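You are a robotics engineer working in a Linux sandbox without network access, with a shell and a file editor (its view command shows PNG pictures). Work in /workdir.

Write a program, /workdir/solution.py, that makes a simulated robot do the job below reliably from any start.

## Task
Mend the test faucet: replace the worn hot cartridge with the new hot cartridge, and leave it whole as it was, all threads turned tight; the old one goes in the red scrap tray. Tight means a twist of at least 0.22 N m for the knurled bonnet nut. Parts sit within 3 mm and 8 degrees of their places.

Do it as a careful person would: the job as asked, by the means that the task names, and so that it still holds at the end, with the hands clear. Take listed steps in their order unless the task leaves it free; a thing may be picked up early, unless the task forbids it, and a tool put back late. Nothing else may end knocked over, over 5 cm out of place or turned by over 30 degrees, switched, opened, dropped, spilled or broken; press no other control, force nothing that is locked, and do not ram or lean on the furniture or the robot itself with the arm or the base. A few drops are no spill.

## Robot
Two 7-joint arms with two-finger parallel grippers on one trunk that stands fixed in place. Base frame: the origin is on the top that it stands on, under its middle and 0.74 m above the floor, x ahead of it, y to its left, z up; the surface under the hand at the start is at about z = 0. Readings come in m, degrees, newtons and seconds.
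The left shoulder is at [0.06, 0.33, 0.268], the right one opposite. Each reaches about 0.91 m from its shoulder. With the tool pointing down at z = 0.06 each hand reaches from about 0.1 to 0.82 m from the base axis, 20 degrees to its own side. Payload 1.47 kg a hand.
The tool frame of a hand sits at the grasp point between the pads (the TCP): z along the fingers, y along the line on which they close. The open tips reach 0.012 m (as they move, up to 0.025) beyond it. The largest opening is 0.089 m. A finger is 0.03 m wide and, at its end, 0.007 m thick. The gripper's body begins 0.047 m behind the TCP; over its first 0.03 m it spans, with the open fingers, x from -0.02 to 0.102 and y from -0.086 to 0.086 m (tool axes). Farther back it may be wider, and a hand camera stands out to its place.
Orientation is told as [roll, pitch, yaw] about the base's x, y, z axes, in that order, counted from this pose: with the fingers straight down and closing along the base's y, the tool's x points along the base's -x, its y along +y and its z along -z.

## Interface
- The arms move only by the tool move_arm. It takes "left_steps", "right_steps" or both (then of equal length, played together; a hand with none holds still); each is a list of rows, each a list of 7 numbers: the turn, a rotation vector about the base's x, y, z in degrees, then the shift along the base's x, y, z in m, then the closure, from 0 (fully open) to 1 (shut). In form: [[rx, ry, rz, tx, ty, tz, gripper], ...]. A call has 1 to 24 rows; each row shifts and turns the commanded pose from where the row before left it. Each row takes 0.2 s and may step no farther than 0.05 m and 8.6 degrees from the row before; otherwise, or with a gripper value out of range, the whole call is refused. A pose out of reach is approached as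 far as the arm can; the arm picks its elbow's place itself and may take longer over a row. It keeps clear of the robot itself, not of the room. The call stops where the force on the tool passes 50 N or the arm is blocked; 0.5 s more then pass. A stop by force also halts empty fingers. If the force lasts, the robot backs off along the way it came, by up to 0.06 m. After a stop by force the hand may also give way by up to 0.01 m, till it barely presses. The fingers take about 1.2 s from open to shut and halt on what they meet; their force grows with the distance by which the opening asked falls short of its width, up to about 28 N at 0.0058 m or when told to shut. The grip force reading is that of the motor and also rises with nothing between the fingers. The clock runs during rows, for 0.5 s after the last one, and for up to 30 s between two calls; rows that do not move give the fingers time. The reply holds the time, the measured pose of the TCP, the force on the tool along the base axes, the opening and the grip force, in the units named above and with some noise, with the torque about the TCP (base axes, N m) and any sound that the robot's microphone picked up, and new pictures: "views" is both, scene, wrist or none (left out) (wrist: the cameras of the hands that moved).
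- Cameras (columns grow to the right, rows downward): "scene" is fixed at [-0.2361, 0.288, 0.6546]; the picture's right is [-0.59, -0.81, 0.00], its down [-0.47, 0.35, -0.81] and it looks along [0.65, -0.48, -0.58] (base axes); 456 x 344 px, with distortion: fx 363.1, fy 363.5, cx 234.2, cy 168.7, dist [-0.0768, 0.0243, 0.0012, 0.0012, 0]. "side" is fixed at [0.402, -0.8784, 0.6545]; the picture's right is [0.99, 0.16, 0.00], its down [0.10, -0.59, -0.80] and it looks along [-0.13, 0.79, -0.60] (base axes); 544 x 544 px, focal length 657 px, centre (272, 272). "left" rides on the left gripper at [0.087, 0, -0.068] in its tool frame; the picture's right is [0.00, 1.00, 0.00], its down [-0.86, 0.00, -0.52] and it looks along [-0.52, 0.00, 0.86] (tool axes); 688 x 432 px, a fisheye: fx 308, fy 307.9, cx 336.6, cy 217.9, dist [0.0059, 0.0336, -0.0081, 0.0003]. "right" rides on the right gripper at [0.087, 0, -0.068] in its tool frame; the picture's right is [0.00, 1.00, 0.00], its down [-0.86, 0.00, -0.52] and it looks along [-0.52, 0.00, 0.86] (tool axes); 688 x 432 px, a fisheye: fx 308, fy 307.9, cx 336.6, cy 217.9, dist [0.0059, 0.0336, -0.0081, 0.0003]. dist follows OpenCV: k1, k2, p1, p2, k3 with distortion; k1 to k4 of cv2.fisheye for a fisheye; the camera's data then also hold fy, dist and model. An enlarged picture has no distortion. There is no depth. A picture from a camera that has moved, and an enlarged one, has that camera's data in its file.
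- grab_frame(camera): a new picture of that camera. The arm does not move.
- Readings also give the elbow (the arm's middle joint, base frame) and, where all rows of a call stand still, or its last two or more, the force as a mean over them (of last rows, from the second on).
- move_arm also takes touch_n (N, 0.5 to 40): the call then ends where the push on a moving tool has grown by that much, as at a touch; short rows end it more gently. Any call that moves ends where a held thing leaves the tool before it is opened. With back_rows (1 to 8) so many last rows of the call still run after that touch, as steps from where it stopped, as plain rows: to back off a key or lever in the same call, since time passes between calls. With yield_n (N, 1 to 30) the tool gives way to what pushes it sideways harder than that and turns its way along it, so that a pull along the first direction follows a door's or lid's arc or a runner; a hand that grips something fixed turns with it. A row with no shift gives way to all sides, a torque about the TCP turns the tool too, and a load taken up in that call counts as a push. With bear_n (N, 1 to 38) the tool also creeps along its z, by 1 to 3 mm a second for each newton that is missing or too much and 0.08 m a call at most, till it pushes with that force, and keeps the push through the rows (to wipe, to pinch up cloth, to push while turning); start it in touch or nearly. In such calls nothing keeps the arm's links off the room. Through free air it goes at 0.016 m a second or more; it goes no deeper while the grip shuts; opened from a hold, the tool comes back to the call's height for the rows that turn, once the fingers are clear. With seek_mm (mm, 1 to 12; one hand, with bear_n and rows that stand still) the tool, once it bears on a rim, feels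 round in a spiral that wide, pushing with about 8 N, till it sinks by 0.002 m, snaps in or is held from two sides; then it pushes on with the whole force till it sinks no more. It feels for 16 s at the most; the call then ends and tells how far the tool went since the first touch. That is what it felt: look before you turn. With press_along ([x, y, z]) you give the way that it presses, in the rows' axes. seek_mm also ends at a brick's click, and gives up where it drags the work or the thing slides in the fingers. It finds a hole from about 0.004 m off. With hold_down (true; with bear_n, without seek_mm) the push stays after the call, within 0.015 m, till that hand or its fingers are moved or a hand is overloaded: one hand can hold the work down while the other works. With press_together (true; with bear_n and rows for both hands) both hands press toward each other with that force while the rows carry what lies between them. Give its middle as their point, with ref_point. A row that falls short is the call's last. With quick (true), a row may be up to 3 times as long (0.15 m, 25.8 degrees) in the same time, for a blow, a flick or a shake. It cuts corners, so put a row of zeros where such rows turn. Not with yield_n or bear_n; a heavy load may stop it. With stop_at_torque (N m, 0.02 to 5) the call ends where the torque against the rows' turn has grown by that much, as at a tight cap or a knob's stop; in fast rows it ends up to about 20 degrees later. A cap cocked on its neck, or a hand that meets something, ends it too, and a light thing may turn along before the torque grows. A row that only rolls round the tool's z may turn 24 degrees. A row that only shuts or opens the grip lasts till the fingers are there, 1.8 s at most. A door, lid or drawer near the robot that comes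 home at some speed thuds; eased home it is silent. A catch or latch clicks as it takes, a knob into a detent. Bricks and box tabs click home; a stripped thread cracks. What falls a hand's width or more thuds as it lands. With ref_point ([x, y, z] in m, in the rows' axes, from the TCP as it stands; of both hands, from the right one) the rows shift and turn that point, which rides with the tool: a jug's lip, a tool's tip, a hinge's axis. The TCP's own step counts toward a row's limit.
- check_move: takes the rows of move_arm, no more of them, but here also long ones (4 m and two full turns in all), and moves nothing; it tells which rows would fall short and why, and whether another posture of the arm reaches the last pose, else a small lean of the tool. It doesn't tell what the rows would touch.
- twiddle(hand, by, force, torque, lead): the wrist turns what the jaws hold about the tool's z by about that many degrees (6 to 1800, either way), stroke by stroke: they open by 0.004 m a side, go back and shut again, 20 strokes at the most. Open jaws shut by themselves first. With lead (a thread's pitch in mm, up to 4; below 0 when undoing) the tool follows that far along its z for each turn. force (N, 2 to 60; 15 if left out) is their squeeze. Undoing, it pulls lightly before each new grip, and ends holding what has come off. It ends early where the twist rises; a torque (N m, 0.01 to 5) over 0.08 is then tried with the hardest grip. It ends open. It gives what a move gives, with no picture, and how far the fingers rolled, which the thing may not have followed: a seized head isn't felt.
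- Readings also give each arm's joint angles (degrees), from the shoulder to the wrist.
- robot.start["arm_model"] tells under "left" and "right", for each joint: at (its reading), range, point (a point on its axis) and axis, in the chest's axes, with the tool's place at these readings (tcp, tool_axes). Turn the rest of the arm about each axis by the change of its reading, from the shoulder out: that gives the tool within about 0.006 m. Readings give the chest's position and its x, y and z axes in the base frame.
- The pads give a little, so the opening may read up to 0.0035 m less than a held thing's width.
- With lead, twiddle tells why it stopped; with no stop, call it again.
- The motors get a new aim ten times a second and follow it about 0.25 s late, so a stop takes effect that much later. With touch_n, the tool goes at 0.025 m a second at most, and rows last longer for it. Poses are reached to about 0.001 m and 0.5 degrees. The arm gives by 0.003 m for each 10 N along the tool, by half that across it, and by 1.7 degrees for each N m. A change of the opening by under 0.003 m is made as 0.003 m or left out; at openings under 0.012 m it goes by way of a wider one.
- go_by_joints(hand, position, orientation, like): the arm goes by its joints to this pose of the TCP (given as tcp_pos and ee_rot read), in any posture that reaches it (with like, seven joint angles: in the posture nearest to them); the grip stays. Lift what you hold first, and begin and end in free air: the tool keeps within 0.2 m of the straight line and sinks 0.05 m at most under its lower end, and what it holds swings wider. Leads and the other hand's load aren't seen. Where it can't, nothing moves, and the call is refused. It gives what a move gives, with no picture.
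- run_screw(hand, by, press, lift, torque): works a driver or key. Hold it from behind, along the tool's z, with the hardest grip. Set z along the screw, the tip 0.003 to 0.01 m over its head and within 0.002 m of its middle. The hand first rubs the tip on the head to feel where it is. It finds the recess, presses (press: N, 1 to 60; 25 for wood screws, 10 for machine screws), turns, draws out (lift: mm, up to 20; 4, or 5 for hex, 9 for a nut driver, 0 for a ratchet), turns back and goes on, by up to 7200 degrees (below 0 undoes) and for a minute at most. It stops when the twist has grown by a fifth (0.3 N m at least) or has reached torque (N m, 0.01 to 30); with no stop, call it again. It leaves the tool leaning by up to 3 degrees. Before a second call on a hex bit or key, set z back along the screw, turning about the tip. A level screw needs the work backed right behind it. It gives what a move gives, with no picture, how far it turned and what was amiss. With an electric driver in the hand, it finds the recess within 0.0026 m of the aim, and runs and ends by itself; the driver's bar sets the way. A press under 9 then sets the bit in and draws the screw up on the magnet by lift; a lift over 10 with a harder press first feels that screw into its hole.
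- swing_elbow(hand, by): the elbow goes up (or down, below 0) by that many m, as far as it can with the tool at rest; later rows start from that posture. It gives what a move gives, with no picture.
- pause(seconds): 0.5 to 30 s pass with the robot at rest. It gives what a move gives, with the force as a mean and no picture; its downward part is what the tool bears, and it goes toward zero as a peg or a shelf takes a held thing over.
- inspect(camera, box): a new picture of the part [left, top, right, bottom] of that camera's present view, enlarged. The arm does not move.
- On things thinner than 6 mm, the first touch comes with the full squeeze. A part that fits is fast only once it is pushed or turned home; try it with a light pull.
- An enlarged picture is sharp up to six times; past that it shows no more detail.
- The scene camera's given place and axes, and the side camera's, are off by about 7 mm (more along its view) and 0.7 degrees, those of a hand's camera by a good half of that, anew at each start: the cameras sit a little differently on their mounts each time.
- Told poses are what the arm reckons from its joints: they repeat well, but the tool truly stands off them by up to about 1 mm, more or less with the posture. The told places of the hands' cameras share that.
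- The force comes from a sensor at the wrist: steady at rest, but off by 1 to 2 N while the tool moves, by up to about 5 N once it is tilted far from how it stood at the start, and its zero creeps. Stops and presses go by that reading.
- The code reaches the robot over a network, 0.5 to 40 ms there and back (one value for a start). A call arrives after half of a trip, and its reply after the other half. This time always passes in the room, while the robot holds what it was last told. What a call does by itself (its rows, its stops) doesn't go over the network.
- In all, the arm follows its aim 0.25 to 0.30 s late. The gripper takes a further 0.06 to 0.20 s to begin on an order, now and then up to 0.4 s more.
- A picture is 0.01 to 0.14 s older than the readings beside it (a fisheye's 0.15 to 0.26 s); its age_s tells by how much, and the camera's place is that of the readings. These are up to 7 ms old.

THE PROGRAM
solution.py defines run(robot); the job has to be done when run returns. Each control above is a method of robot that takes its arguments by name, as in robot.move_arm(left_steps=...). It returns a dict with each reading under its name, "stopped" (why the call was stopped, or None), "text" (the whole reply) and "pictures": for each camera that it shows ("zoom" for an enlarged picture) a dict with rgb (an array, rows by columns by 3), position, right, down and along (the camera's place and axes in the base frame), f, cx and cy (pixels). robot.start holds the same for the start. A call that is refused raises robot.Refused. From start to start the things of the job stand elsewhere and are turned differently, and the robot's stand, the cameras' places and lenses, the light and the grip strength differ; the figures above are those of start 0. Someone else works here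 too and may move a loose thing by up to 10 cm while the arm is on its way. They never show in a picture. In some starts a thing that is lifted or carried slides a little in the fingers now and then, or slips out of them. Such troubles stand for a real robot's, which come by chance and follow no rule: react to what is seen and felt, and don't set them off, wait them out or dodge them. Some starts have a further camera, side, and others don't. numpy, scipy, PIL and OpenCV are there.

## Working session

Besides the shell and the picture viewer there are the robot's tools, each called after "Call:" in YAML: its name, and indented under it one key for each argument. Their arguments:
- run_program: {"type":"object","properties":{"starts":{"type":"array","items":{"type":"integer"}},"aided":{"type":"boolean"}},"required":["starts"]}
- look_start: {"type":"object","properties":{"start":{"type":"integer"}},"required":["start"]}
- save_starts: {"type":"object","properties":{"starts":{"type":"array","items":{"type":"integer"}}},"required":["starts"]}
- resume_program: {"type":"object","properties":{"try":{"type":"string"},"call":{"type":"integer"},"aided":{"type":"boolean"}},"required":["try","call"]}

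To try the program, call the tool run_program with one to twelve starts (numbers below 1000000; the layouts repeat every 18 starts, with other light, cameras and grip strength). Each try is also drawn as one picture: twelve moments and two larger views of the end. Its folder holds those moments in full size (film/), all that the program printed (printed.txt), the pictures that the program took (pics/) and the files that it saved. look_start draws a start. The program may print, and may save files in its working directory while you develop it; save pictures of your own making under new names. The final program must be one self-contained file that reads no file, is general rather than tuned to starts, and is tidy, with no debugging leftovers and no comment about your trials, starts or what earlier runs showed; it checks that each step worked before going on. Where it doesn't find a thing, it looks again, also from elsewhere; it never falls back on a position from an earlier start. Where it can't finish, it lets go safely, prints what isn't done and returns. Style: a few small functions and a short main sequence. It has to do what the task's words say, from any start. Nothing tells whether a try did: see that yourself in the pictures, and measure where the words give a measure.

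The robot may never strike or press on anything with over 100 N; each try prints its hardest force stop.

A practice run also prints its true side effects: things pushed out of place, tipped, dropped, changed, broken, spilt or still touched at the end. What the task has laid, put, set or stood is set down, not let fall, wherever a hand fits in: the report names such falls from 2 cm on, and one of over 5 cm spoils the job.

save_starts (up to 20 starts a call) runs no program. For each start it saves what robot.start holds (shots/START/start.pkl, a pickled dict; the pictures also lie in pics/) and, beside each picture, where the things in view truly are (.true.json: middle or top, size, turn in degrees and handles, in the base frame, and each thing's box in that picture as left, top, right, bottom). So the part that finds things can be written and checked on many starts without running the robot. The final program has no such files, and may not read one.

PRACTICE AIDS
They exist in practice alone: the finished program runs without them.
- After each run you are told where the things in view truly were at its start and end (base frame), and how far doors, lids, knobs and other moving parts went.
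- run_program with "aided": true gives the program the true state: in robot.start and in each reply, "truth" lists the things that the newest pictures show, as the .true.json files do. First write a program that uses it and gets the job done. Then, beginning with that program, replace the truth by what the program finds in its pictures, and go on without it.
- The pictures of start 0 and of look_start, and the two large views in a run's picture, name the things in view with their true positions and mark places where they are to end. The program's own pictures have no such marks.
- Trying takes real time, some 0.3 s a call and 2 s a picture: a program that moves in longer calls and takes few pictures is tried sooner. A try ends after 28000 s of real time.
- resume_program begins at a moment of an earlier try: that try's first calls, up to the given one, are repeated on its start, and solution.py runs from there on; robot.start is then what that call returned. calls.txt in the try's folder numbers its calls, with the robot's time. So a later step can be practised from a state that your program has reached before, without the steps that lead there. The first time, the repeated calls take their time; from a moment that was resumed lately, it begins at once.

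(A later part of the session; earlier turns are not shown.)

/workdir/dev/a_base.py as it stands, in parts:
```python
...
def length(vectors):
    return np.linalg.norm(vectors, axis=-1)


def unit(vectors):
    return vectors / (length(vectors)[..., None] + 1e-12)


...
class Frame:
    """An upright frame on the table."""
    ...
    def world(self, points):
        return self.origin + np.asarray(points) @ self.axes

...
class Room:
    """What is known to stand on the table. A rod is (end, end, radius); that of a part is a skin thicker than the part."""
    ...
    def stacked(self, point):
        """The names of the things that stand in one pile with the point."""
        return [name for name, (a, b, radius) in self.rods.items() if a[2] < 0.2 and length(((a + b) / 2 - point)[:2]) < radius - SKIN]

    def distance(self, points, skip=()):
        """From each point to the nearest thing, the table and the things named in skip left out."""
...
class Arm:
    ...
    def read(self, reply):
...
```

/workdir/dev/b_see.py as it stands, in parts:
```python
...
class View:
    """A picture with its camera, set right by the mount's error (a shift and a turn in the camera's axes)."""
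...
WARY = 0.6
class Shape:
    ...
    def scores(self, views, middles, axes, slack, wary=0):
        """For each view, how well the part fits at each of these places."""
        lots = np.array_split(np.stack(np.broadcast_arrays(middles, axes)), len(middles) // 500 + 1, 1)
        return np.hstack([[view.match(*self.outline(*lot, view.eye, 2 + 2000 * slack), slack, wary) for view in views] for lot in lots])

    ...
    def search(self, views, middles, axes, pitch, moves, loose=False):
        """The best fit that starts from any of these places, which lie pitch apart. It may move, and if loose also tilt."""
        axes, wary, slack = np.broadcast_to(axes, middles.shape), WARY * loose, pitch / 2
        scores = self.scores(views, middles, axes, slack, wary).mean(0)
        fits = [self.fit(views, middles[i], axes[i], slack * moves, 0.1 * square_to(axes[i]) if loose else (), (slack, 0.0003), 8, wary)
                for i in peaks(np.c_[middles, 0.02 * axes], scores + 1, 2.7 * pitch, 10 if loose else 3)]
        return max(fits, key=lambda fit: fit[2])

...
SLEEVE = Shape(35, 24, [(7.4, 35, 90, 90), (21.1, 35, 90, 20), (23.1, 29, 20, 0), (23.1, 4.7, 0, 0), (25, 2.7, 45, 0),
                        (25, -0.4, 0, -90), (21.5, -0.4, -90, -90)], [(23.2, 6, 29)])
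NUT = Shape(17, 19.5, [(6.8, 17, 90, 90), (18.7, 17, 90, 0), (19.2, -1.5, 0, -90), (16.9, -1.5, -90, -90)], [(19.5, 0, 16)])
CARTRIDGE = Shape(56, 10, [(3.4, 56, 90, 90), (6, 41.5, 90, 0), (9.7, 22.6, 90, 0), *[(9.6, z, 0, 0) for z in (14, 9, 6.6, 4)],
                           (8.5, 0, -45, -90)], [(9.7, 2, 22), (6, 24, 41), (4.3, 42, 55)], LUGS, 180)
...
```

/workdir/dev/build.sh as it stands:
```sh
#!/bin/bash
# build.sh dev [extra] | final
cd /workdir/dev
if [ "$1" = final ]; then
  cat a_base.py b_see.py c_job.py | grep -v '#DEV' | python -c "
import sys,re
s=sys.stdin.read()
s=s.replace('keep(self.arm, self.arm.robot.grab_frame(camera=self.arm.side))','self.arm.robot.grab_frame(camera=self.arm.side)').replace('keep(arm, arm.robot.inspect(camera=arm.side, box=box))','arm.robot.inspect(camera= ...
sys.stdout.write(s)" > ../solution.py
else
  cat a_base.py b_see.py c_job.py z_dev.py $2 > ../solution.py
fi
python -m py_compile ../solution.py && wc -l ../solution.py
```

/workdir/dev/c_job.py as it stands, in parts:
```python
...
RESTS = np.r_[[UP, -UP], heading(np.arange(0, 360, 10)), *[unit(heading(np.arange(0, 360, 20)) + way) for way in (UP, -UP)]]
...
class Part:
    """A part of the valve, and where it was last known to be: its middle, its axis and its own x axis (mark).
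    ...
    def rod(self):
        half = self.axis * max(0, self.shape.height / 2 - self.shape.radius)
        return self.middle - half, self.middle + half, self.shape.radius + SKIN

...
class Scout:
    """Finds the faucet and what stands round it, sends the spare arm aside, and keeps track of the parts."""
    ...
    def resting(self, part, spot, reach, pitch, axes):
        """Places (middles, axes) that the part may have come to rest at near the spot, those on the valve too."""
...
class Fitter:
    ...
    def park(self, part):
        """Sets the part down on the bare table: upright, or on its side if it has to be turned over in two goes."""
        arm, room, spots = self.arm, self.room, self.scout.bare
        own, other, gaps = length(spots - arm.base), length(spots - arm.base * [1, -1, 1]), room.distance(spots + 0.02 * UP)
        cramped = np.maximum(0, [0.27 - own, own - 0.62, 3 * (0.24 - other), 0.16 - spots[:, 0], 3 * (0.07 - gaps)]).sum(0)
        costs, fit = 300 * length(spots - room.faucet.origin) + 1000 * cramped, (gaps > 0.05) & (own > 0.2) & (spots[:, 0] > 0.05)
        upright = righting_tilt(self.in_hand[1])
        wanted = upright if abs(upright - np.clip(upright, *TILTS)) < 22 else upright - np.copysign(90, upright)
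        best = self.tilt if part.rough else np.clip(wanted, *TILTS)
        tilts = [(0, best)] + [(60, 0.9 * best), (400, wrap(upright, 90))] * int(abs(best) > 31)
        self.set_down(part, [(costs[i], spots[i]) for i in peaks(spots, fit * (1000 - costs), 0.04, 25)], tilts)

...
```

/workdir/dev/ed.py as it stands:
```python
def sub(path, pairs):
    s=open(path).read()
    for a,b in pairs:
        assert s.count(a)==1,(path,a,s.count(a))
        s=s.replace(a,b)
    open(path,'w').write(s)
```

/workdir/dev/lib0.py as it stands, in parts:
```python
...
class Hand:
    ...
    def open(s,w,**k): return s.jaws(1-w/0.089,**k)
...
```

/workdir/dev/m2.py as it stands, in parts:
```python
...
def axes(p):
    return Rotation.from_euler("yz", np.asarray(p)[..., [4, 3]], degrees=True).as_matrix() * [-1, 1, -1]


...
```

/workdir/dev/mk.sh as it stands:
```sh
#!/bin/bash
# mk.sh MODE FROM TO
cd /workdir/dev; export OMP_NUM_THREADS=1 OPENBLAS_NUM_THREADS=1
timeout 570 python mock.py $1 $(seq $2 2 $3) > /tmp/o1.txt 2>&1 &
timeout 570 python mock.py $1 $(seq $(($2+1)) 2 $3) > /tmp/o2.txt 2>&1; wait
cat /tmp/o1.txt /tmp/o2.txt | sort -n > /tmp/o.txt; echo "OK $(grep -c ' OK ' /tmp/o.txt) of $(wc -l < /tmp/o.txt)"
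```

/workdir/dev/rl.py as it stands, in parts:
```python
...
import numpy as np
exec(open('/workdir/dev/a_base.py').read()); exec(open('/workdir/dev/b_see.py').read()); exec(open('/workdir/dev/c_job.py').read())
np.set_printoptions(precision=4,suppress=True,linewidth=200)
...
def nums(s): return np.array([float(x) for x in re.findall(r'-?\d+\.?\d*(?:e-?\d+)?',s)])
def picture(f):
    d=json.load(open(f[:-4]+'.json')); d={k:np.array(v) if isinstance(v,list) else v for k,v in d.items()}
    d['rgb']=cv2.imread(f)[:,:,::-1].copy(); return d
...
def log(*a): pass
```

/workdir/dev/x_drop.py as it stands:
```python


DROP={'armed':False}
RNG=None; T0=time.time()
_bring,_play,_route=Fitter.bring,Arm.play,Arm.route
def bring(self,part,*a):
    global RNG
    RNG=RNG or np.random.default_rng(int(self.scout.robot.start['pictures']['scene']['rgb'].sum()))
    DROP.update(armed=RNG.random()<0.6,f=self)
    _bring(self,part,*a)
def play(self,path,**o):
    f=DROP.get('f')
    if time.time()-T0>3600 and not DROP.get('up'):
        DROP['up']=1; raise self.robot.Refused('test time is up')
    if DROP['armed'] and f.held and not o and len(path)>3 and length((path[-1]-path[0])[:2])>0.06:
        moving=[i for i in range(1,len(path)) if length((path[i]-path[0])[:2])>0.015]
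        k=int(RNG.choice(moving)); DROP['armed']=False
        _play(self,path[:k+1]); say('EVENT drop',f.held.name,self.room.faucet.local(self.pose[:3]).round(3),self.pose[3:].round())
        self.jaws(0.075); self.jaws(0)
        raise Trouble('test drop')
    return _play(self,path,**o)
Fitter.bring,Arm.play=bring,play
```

```bash
cd /workdir/dev; python - <<'E'
from ed import sub
sub('c_job.py',[("own - 0.62, 3 * (0.24 - other), 0.16","own - 0.62, 0.24 - other, 6 * (0.21 - other), 0.16")])
E
./mk.sh plain 0 17; cut -d'|' -f2 /tmp/o.txt | cut -c1-58 | cat -n | sed -n '2p;5p;7p;9p;13p'
cat > t33.py <<'E'
from rl import *
# re-run the search on the pictures in which a part lay on top of the sleeve
def case(run,name,shape,sleeve,near):
    files=sorted((f for f in glob.glob(f'/workdir/runs/{run}/pics/*.png') if '/000_' not in f),key=lambda f:int(f.split('/')[-1].split('_')[0]))
    L=open(f'/workdir/runs/{run}/log.txt').read().split('\n'); pend=[]; n=0
    for l in L:
        if l.startswith('cal '): x=nums(l)[2:]; mount=np.r_[x[:3]/1000,np.radians(x[3:])]
        if l.startswith('room '): x=nums(l); f=Frame(x[:2],x[3])
        if l.startswith('PIC'): pend.append(files[int(l.split()[1])-1])
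        if l.startswith('TRY '+name):
            V=[View(picture(p),mount) for p in pend[-2:]]
            A=[np.eye(3)-np.outer(r,r) for r in[unit(v.axes.T@[(v.tones.shape[1]/2-v.picture['cx']),(v.tones.shape[0]/2-v.picture['cy']),v.focus]) for v in V]]
            spot=np.linalg.solve(sum(A),sum(a@v.eye for a,v in zip(A,V)))
            if length((spot-near)[:2])>0.035 or n>3: continue
            n+=1; sc=Scout.__new__(Scout); sc.room=Room(); sc.room.faucet=f; sc.room.tray=Frame(f.world([.38,-.06,0]),f.yaw)
            s=Part('trim sleeve',SLEEVE,0,0,0,0); s.middle=np.array(sleeve); sc.room.rods['trim sleeve']=s.rod()
            p=Part(name,shape,0.04,0,0,0); m,ax,_=shape.search(V,*sc.resting(p,spot,0.024,0.003,RESTS),0.003,np.eye(3),loose=True)
            print(run,'off %.0f'%(1000*length((spot-near)[:2])),'err',((m-near)*1000).round(1),ax.round(2),shape.scores(V,m[None],ax,0.0003,WARY)[:,0].round(2),'gap %.3f'%sc.room.distance(m,('board','tray')),sc.room.stacked(m))
case('024_start118','bonnet nut',NUT,[0.156,-0.084,0.0175],np.array([0.162,-0.102,0.044]))
case('021_start61','new cartridge',CARTRIDGE,[0.149,-0.071,0.0175],np.array([0.154,-0.078,0.063]))
E
python t33.py
```

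```text
OK 18 of 18
     2	 knob@[0.18 0.11] trim@[ 0.5  -0.22] bonn@[ 0.35 -0.43] wo
     5	 knob@[ 0.13 -0.06] trim@[0.2  0.17] bonn@[ 0.3  -0.23] wo
     7	 knob@[ 0.13 -0.06] trim@[ 0.32 -0.25] bonn@[ 0.54 -0.18] 
     9	 knob@[0.16 0.14] trim@[ 0.47 -0.18] bonn@[ 0.52 -0.27] wo
    13	 knob@[0.18 0.11] trim@[ 0.49 -0.24] bonn@[ 0.35 -0.43] wo
024_start118 off 25 err [ 2.1  2.3 -3.2] [ 0.03 -0.   -1.  ] [0.59 0.21] gap 0.001 ['trim sleeve']
024_start118 off 7 err [ 1.3 -0.8 -2.7] [ 0.    0.01 -1.  ] [0.43 0.64] gap 0.003 ['trim sleeve']
024_start118 off 15 err [ 1.4 -0.1 -2.6] [-0.    0.01 -1.  ] [0.53 0.41] gap 0.003 ['trim sleeve']
024_start118 off 19 err [ 2.   1.9 -3.1] [ 0.03 -0.01 -1.  ] [0.52 0.58] gap 0.002 ['trim sleeve']
021_start61 off 4 err [0.4 0.3 1.1] [-0.01  0.    1.  ] [0.45 0.46] gap 0.019 ['trim sleeve']
021_start61 off 6 err [-0.4  0.4  0.6] [-0.01 -0.01  1.  ] [0.41 0.44] gap 0.019 ['trim sleeve']
021_start61 off 7 err [-0.2  0.6  0.5] [-0.01 -0.    1.  ] [0.45 0.43] gap 0.019 ['trim sleeve']
021_start61 off 14 err [0.1 0.3 0.7] [-0.    0.01  1.  ] [0.46 0.45] gap 0.019 ['trim sleeve']
```

```bash
cd /workdir/dev; sed -i 's/RNG.random()<0.6/RNG.random()<0.4/' x_drop.py; ./build.sh dev x_drop.py
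```

```text
1288 ../solution.py
```

Call:
run_program:
  starts: [76,77,78,79,80,81,83,85,86,87,88,89]
  aided: true

```text
start 76: the program ran to its end; ended at 642 s after 519 calls; force stops 0; side effects: none; picture: runs/025_start76/film.png
truly, at the start (base frame, m): hot cartridge middle [0.158, -0.249, 0.028], turned -60.0 degrees; trim sleeve middle [0.212, 0.028, 0.048], turned -45.0 degrees; trim sleeve middle [0.354, -0.113, 0.048], turned -45.0 degrees; hot knob middle [0.212, 0.028, 0.092], turned -45.0 degrees; cold knob middle [0.354, -0.113, 0.092], turned -45.0 degrees; red scrap tray top [0.439, -0.283, 0.004], turned -45.0 degrees; leaflet middle [0.516, -0.023, 0.133], turned -43.0 degrees; red scrap tray middle [0.439, -0.283, 0.011], turned -45.0 degrees
truly, at the end (base frame, m): hot cartridge middle [0.212, 0.028, 0.062], turned -44.0 degrees; trim sleeve middle [0.211, 0.027, 0.048], turned -45.0 degrees; trim sleeve middle [0.354, -0.113, 0.048], turned -45.0 degrees; hot knob middle [0.212, 0.028, 0.092], turned -45.0 degrees; cold knob middle [0.354, -0.113, 0.092], turned -45.0 degrees; worn hot cartridge middle [0.438, -0.281, 0.032], turned -60.0 degrees; red scrap tray top [0.439, -0.283, 0.004], turned -45.0 degrees; leaflet middle [0.516, -0.023, 0.133], turned -43.0 degrees
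With the bonnet nut: test drop.
The faucet is mended.

start 77: the program ran to its end; ended at 1581 s after 1226 calls; force stops 0; side effects: none; picture: runs/025_start77/film.png
truly, at the start (base frame, m): hot cartridge middle [0.031, -0.184, 0.028], turned 68.0 degrees; trim sleeve middle [0.27, -0.13, 0.048], turned -90.0 degrees; trim sleeve middle [0.27, -0.33, 0.048], turned -90.0 degrees; hot knob middle [0.27, -0.13, 0.092], turned -90.0 degrees; cold knob middle [0.27, -0.33, 0.092], turned -90.0 degrees; red scrap tray top [0.21, -0.51, 0.004], turned -90.0 degrees; leaflet middle [0.5, -0.362, 0.133], turned -94.0 degrees; red scrap tray middle [0.21, -0.51, 0.011], turned -90.0 degrees
truly, at the end (base frame, m): hot cartridge middle [0.271, -0.13, 0.062], turned -93.0 degrees; trim sleeve middle [0.269, -0.129, 0.048], turned 110.0 degrees; trim sleeve middle [0.27, -0.33, 0.048], turned -90.0 degrees; hot knob middle [0.27, -0.13, 0.092], turned 45.0 degrees; cold knob middle [0.27, -0.33, 0.092], turned -90.0 degrees; worn hot cartridge middle [0.212, -0.51, 0.032], turned -150.0 degrees; red scrap tray top [0.21, -0.51, 0.004], turned -90.0 degrees; leaflet middle [0.5, -0.362, 0.133], turned -94.0 degrees
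With the knob: test drop.
With the trim sleeve: test drop.
With the bonnet nut: test drop.
With the new cartridge: test drop.
With the knob: the fingers met something on their way down.
With the knob: the fingers met something on their way down.
With the knob: test drop.
The faucet is mended.

start 78: the program ran to its end; ended at 588 s after 418 calls; force stops 0; side effects: none; picture: runs/025_start78/film.png
truly, at the start (base frame, m): hot cartridge middle [0.175, 0.115, 0.028], turned 110.0 degrees; trim sleeve middle [0.247, -0.007, 0.048], turned -45.0 degrees; trim sleeve middle [0.389, -0.148, 0.048], turned -45.0 degrees; hot knob middle [0.247, -0.007, 0.092], turned -45.0 degrees; cold knob middle [0.389, -0.148, 0.092], turned -45.0 degrees; red scrap tray top [0.474, -0.318, 0.004], turned -45.0 degrees; leaflet middle [0.526, 0.109, 0.133], turned -52.0 degrees; red scrap tray middle [0.474, -0.318, 0.011], turned -45.0 degrees
truly, at the end (base frame, m): hot cartridge middle [0.248, -0.007, 0.062], turned 134.0 degrees; trim sleeve middle [0.246, -0.008, 0.048], turned -45.0 degrees; trim sleeve middle [0.389, -0.148, 0.048], turned -45.0 degrees; hot knob middle [0.247, -0.007, 0.092], turned -136.0 degrees; cold knob middle [0.389, -0.148, 0.092], turned -45.0 degrees; worn hot cartridge middle [0.475, -0.316, 0.032], turned -89.0 degrees; red scrap tray top [0.474, -0.318, 0.004], turned -45.0 degrees; leaflet middle [0.526, 0.109, 0.133], turned -52.0 degrees; faucet grease tin middle [0.148, 0.53, 0.02], turned -45.0 degrees
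With the knob: test drop.
The faucet is mended.

start 79: the program ran to its end; ended at 1147 s after 780 calls; force stops 0; side effects: none; picture: runs/025_start79/film.png
truly, at the start (base frame, m): hot cartridge middle [0.088, -0.22, 0.028], turned 66.0 degrees; trim sleeve middle [0.27, -0.13, 0.048], turned -90.0 degrees; trim sleeve middle [0.27, -0.33, 0.048], turned -90.0 degrees; hot knob middle [0.27, -0.13, 0.092], turned -90.0 degrees; cold knob middle [0.27, -0.33, 0.092], turned -90.0 degrees; red scrap tray top [0.21, -0.51, 0.004], turned -90.0 degrees; leaflet middle [0.472, -0.332, 0.133], turned -95.0 degrees; red scrap tray middle [0.21, -0.51, 0.011], turned -90.0 degrees
truly, at the end (base frame, m): hot cartridge middle [0.27, -0.13, 0.062], turned -88.0 degrees; trim sleeve middle [0.271, -0.13, 0.048], turned -89.0 degrees; trim sleeve middle [0.27, -0.33, 0.048], turned -90.0 degrees; hot knob middle [0.27, -0.13, 0.092], turned -90.0 degrees; cold knob middle [0.27, -0.33, 0.092], turned -90.0 degrees; worn hot cartridge middle [0.211, -0.51, 0.014], turned 119.0 degrees; red scrap tray top [0.21, -0.51, 0.004], turned -90.0 degrees; leaflet middle [0.478, -0.334, 0.133], turned -96.0 degrees
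With the bonnet nut: test drop.
With the worn cartridge: test drop.
With the worn cartridge: the fingers met something on their way down.
With the new cartridge: test drop.
The faucet is mended.

start 80: the program ran to its end; ended at 1123 s after 749 calls; force stops 0; side effects: none; picture: runs/025_start80/film.png
truly, at the start (base frame, m): hot cartridge middle [0.096, -0.204, 0.028], turned 9.0 degrees; trim sleeve middle [0.177, -0.007, 0.048], turned -45.0 degrees; trim sleeve middle [0.318, -0.148, 0.048], turned -45.0 degrees; hot knob middle [0.177, -0.007, 0.092], turned -45.0 degrees; cold knob middle [0.318, -0.148, 0.092], turned -45.0 degrees; red scrap tray top [0.403, -0.318, 0.004], turned -45.0 degrees; leaflet middle [0.493, 0.03, 0.133], turned -41.0 degrees; red scrap tray middle [0.403, -0.318, 0.011], turned -45.0 degrees
truly, at the end (base frame, m): hot cartridge middle [0.176, -0.008, 0.062], turned 139.0 degrees; trim sleeve middle [0.177, -0.006, 0.048], turned -92.0 degrees; trim sleeve middle [0.318, -0.148, 0.048], turned -45.0 degrees; hot knob middle [0.177, -0.007, 0.092], turned -45.0 degrees; cold knob middle [0.318, -0.148, 0.092], turned -45.0 degrees; worn hot cartridge middle [0.397, -0.325, 0.014], turned -121.0 degrees; red scrap tray top [0.398, -0.325, 0.004], turned -42.0 degrees; leaflet middle [0.493, 0.03, 0.133], turned -41.0 degrees
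With the trim sleeve: test drop.
With the trim sleeve: stopped in row 19 (right hand): the held thing left the tool; the commanded pose is now the measured one.
With the bonnet nut: test drop.
With the worn cartridge: test drop.
With the worn cartridge: the fingers met something on their way down.
With the worn cartridge: the fingers met something on their way down.
The faucet is mended.

start 81: the program ran to its end; ended at 1639 s after 1172 calls; force stops 0; side effects: none; picture: runs/025_start81/film.png
truly, at the start (base frame, m): hot cartridge middle [0.439, 0.314, 0.028], turned -169.0 degrees; trim sleeve middle [0.453, 0.212, 0.048], turned -135.0 degrees; trim sleeve middle [0.311, 0.071, 0.048], turned -135.0 degrees; hot knob middle [0.453, 0.212, 0.092], turned -135.0 degrees; cold knob middle [0.311, 0.071, 0.092], turned -135.0 degrees; red scrap tray top [0.141, -0.014, 0.004], turned -135.0 degrees; leaflet middle [0.613, -0.02, 0.133], turned -140.0 degrees
truly, at the end (base frame, m): hot cartridge middle [0.452, 0.212, 0.062], turned -135.0 degrees; trim sleeve middle [0.453, 0.212, 0.048], turned -142.0 degrees; trim sleeve middle [0.311, 0.071, 0.048], turned -135.0 degrees; knurled bonnet nut middle [0.453, 0.212, 0.051], turned 30.0 degrees; hot knob middle [0.453, 0.212, 0.092], turned -135.0 degrees; cold knob middle [0.311, 0.071, 0.092], turned -135.0 degrees; worn hot cartridge middle [0.141, -0.012, 0.032], turned -149.0 degrees; red scrap tray top [0.141, -0.014, 0.004], turned -135.0 degrees; leaflet middle [0.613, -0.02, 0.133], turned -140.0 degrees
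With the trim sleeve: test drop.
With the new cartridge: test drop.
With the new cartridge: stopped in row 4 (left hand): the held thing left the tool; the commanded pose is now the measured one.
With the bonnet nut: test drop.
The faucet is mended.

start 83: the program ran to its end; ended at 1144 s after 780 calls; force stops 0; side effects: faucet worn cartridge was dropped, not set down; picture: runs/025_start83/film.png
truly, at the start (base frame, m): hot cartridge middle [0.503, 0.462, 0.028], turned 55.0 degrees; trim sleeve middle [0.453, 0.212, 0.048], turned -135.0 degrees; trim sleeve middle [0.311, 0.071, 0.048], turned -135.0 degrees; hot knob middle [0.453, 0.212, 0.092], turned -135.0 degrees; cold knob middle [0.311, 0.071, 0.092], turned -135.0 degrees; red scrap tray top [0.141, -0.014, 0.004], turned -135.0 degrees; leaflet middle [0.573, -0.053, 0.133], turned -132.0 degrees
truly, at the end (base frame, m): hot cartridge middle [0.452, 0.212, 0.062], turned -134.0 degrees; trim sleeve middle [0.452, 0.213, 0.048], turned -164.0 degrees; trim sleeve middle [0.311, 0.071, 0.048], turned -135.0 degrees; knurled bonnet nut middle [0.453, 0.212, 0.051], turned 121.0 degrees; hot knob middle [0.453, 0.212, 0.092], turned -136.0 degrees; cold knob middle [0.311, 0.071, 0.092], turned -135.0 degrees; worn hot cartridge middle [0.137, -0.028, 0.014], turned 133.0 degrees; red scrap tray top [0.138, -0.018, 0.004], turned -136.0 degrees; leaflet middle [0.573, -0.053, 0.133], turned -132.0 degrees
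With the knob: test drop.
With the trim sleeve: test drop.
With the bonnet nut: test drop.
With the worn cartridge: test drop.
With the new cartridge: test drop.
The faucet is mended.

start 85: the program ran to its end; ended at 681 s after 464 calls; force stops 0; side effects: faucet worn cartridge was dropped, not set down; picture: runs/025_start85/film.png
truly, at the start (base frame, m): hot cartridge middle [0.177, -0.101, 0.028], turned 37.0 degrees; trim sleeve middle [0.283, -0.042, 0.048], turned -45.0 degrees; trim sleeve middle [0.424, -0.184, 0.048], turned -45.0 degrees; hot knob middle [0.283, -0.042, 0.092], turned -45.0 degrees; cold knob middle [0.424, -0.184, 0.092], turned -45.0 degrees; red scrap tray top [0.509, -0.353, 0.004], turned -45.0 degrees; leaflet middle [0.583, -0.051, 0.133], turned -55.0 degrees; red scrap tray middle [0.509, -0.353, 0.011], turned -45.0 degrees
truly, at the end (base frame, m): hot cartridge middle [0.283, -0.043, 0.062], turned 135.0 degrees; trim sleeve middle [0.284, -0.043, 0.048], turned -13.0 degrees; trim sleeve middle [0.424, -0.184, 0.048], turned -45.0 degrees; hot knob middle [0.283, -0.042, 0.092], turned -44.0 degrees; cold knob middle [0.424, -0.184, 0.092], turned -45.0 degrees; worn hot cartridge middle [0.517, -0.361, 0.014], turned 21.0 degrees; red scrap tray top [0.51, -0.354, 0.004], turned -45.0 degrees; leaflet middle [0.583, -0.051, 0.133], turned -55.0 degrees; faucet grease tin middle [0.184, 0.495, 0.02], turned -45.0 degrees
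With the trim sleeve: test drop.
With the trim sleeve: the fingers did not close on it.
With the worn cartridge: test drop.
The faucet is mended.

start 86: the program ran to its end; ended at 676 s after 492 calls; force stops 0; side effects: none; picture: runs/025_start86/film.png
truly, at the start (base frame, m): hot cartridge middle [0.109, 0.105, 0.028], turned -9.0 degrees; trim sleeve middle [0.283, -0.042, 0.048], turned -45.0 degrees; trim sleeve middle [0.424, -0.184, 0.048], turned -45.0 degrees; hot knob middle [0.283, -0.042, 0.092], turned -45.0 degrees; cold knob middle [0.424, -0.184, 0.092], turned -45.0 degrees; red scrap tray top [0.509, -0.353, 0.004], turned -45.0 degrees; leaflet middle [0.469, 0.048, 0.133], turned -32.0 degrees
truly, at the end (base frame, m): hot cartridge middle [0.283, -0.043, 0.062], turned -46.0 degrees; trim sleeve middle [0.282, -0.042, 0.048], turned -45.0 degrees; trim sleeve middle [0.424, -0.184, 0.048], turned -45.0 degrees; hot knob middle [0.283, -0.042, 0.092], turned -90.0 degrees; cold knob middle [0.424, -0.184, 0.092], turned -45.0 degrees; worn hot cartridge middle [0.507, -0.353, 0.032], turned -90.0 degrees; red scrap tray top [0.509, -0.353, 0.004], turned -45.0 degrees; leaflet middle [0.469, 0.048, 0.133], turned -32.0 degrees; faucet grease tin middle [0.184, 0.495, 0.02], turned -45.0 degrees
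With the new cartridge: test drop.
With the bonnet nut: test drop.
With the knob: test drop.
The faucet is mended.

start 87: the program ran to its end; ended at 1077 s after 782 calls; force stops 0; side effects: none; picture: runs/025_start87/film.png
truly, at the start (base frame, m): hot cartridge middle [0.17, 0.039, 0.028], turned -58.0 degrees; trim sleeve middle [0.283, -0.042, 0.048], turned -45.0 degrees; trim sleeve middle [0.424, -0.184, 0.048], turned -45.0 degrees; hot knob middle [0.283, -0.042, 0.092], turned -45.0 degrees; cold knob middle [0.424, -0.184, 0.092], turned -45.0 degrees; red scrap tray top [0.28, -0.215, 0.004], turned -180.0 degrees; leaflet middle [0.477, 0.064, 0.133], turned -48.0 degrees
truly, at the end (base frame, m): hot cartridge middle [0.283, -0.043, 0.062], turned -46.0 degrees; trim sleeve middle [0.282, -0.044, 0.048], turned 158.0 degrees; trim sleeve middle [0.424, -0.184, 0.048], turned -45.0 degrees; hot knob middle [0.283, -0.042, 0.092], turned 45.0 degrees; cold knob middle [0.424, -0.184, 0.092], turned -45.0 degrees; worn hot cartridge middle [0.277, -0.232, 0.014], turned -122.0 degrees; red scrap tray top [0.279, -0.22, 0.004], turned 179.0 degrees; leaflet middle [0.477, 0.064, 0.133], turned -48.0 degrees; red scrap tray middle [0.279, -0.22, 0.011], turned 179.0 degrees
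With the knob: test drop.
With the trim sleeve: test drop.
With the worn cartridge: test drop.
With the bonnet nut: it has been moved.
With the trim sleeve: test drop.
With the knob: test drop.
The faucet is mended.

start 88: the program ran to its end; ended at 556 s after 401 calls; force stops 0; side effects: none; picture: runs/025_start88/film.png
truly, at the start (base frame, m): hot cartridge middle [0.288, 0.195, 0.028], turned -102.0 degrees; trim sleeve middle [0.453, 0.212, 0.048], turned -135.0 degrees; trim sleeve middle [0.311, 0.071, 0.048], turned -135.0 degrees; hot knob middle [0.453, 0.212, 0.092], turned -135.0 degrees; cold knob middle [0.311, 0.071, 0.092], turned -135.0 degrees; red scrap tray top [0.141, -0.014, 0.004], turned -135.0 degrees; leaflet middle [0.624, 0.024, 0.133], turned -139.0 degrees
truly, at the end (base frame, m): hot cartridge middle [0.452, 0.212, 0.062], turned 45.0 degrees; trim sleeve middle [0.452, 0.212, 0.048], turned -134.0 degrees; trim sleeve middle [0.311, 0.071, 0.048], turned -135.0 degrees; hot knob middle [0.453, 0.212, 0.092], turned -136.0 degrees; cold knob middle [0.311, 0.071, 0.092], turned -135.0 degrees; worn hot cartridge middle [0.143, -0.013, 0.032], turned -61.0 degrees; red scrap tray top [0.141, -0.014, 0.004], turned -135.0 degrees; leaflet middle [0.624, 0.024, 0.133], turned -139.0 degrees
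With the worn cartridge: test drop.
With the bonnet nut: test drop.
The faucet is mended.

start 89: the program ran to its end; ended at 833 s after 610 calls; force stops 0; side effects: none; picture: runs/025_start89/film.png
truly, at the start (base frame, m): hot cartridge middle [0.567, 0.265, 0.028], turned -26.0 degrees; trim sleeve middle [0.453, 0.212, 0.048], turned -135.0 degrees; trim sleeve middle [0.311, 0.071, 0.048], turned -135.0 degrees; hot knob middle [0.453, 0.212, 0.092], turned -135.0 degrees; cold knob middle [0.311, 0.071, 0.092], turned -135.0 degrees; red scrap tray top [0.141, -0.014, 0.004], turned -135.0 degrees; leaflet middle [0.598, 0.035, 0.133], turned -139.0 degrees
truly, at the end (base frame, m): hot cartridge middle [0.452, 0.212, 0.062], turned 45.0 degrees; trim sleeve middle [0.453, 0.213, 0.048], turned -135.0 degrees; trim sleeve middle [0.311, 0.071, 0.048], turned -135.0 degrees; hot knob middle [0.453, 0.212, 0.092], turned -136.0 degrees; cold knob middle [0.311, 0.071, 0.092], turned -135.0 degrees; worn hot cartridge middle [0.14, -0.01, 0.014], turned 0.0 degrees; red scrap tray top [0.141, -0.014, 0.004], turned -135.0 degrees; leaflet middle [0.598, 0.035, 0.133], turned -139.0 degrees
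With the knob: test drop.
With the bonnet nut: test drop.
With the worn cartridge: test drop.
With the new cartridge: test drop.
With the knob: test drop.
The faucet is mended.
```

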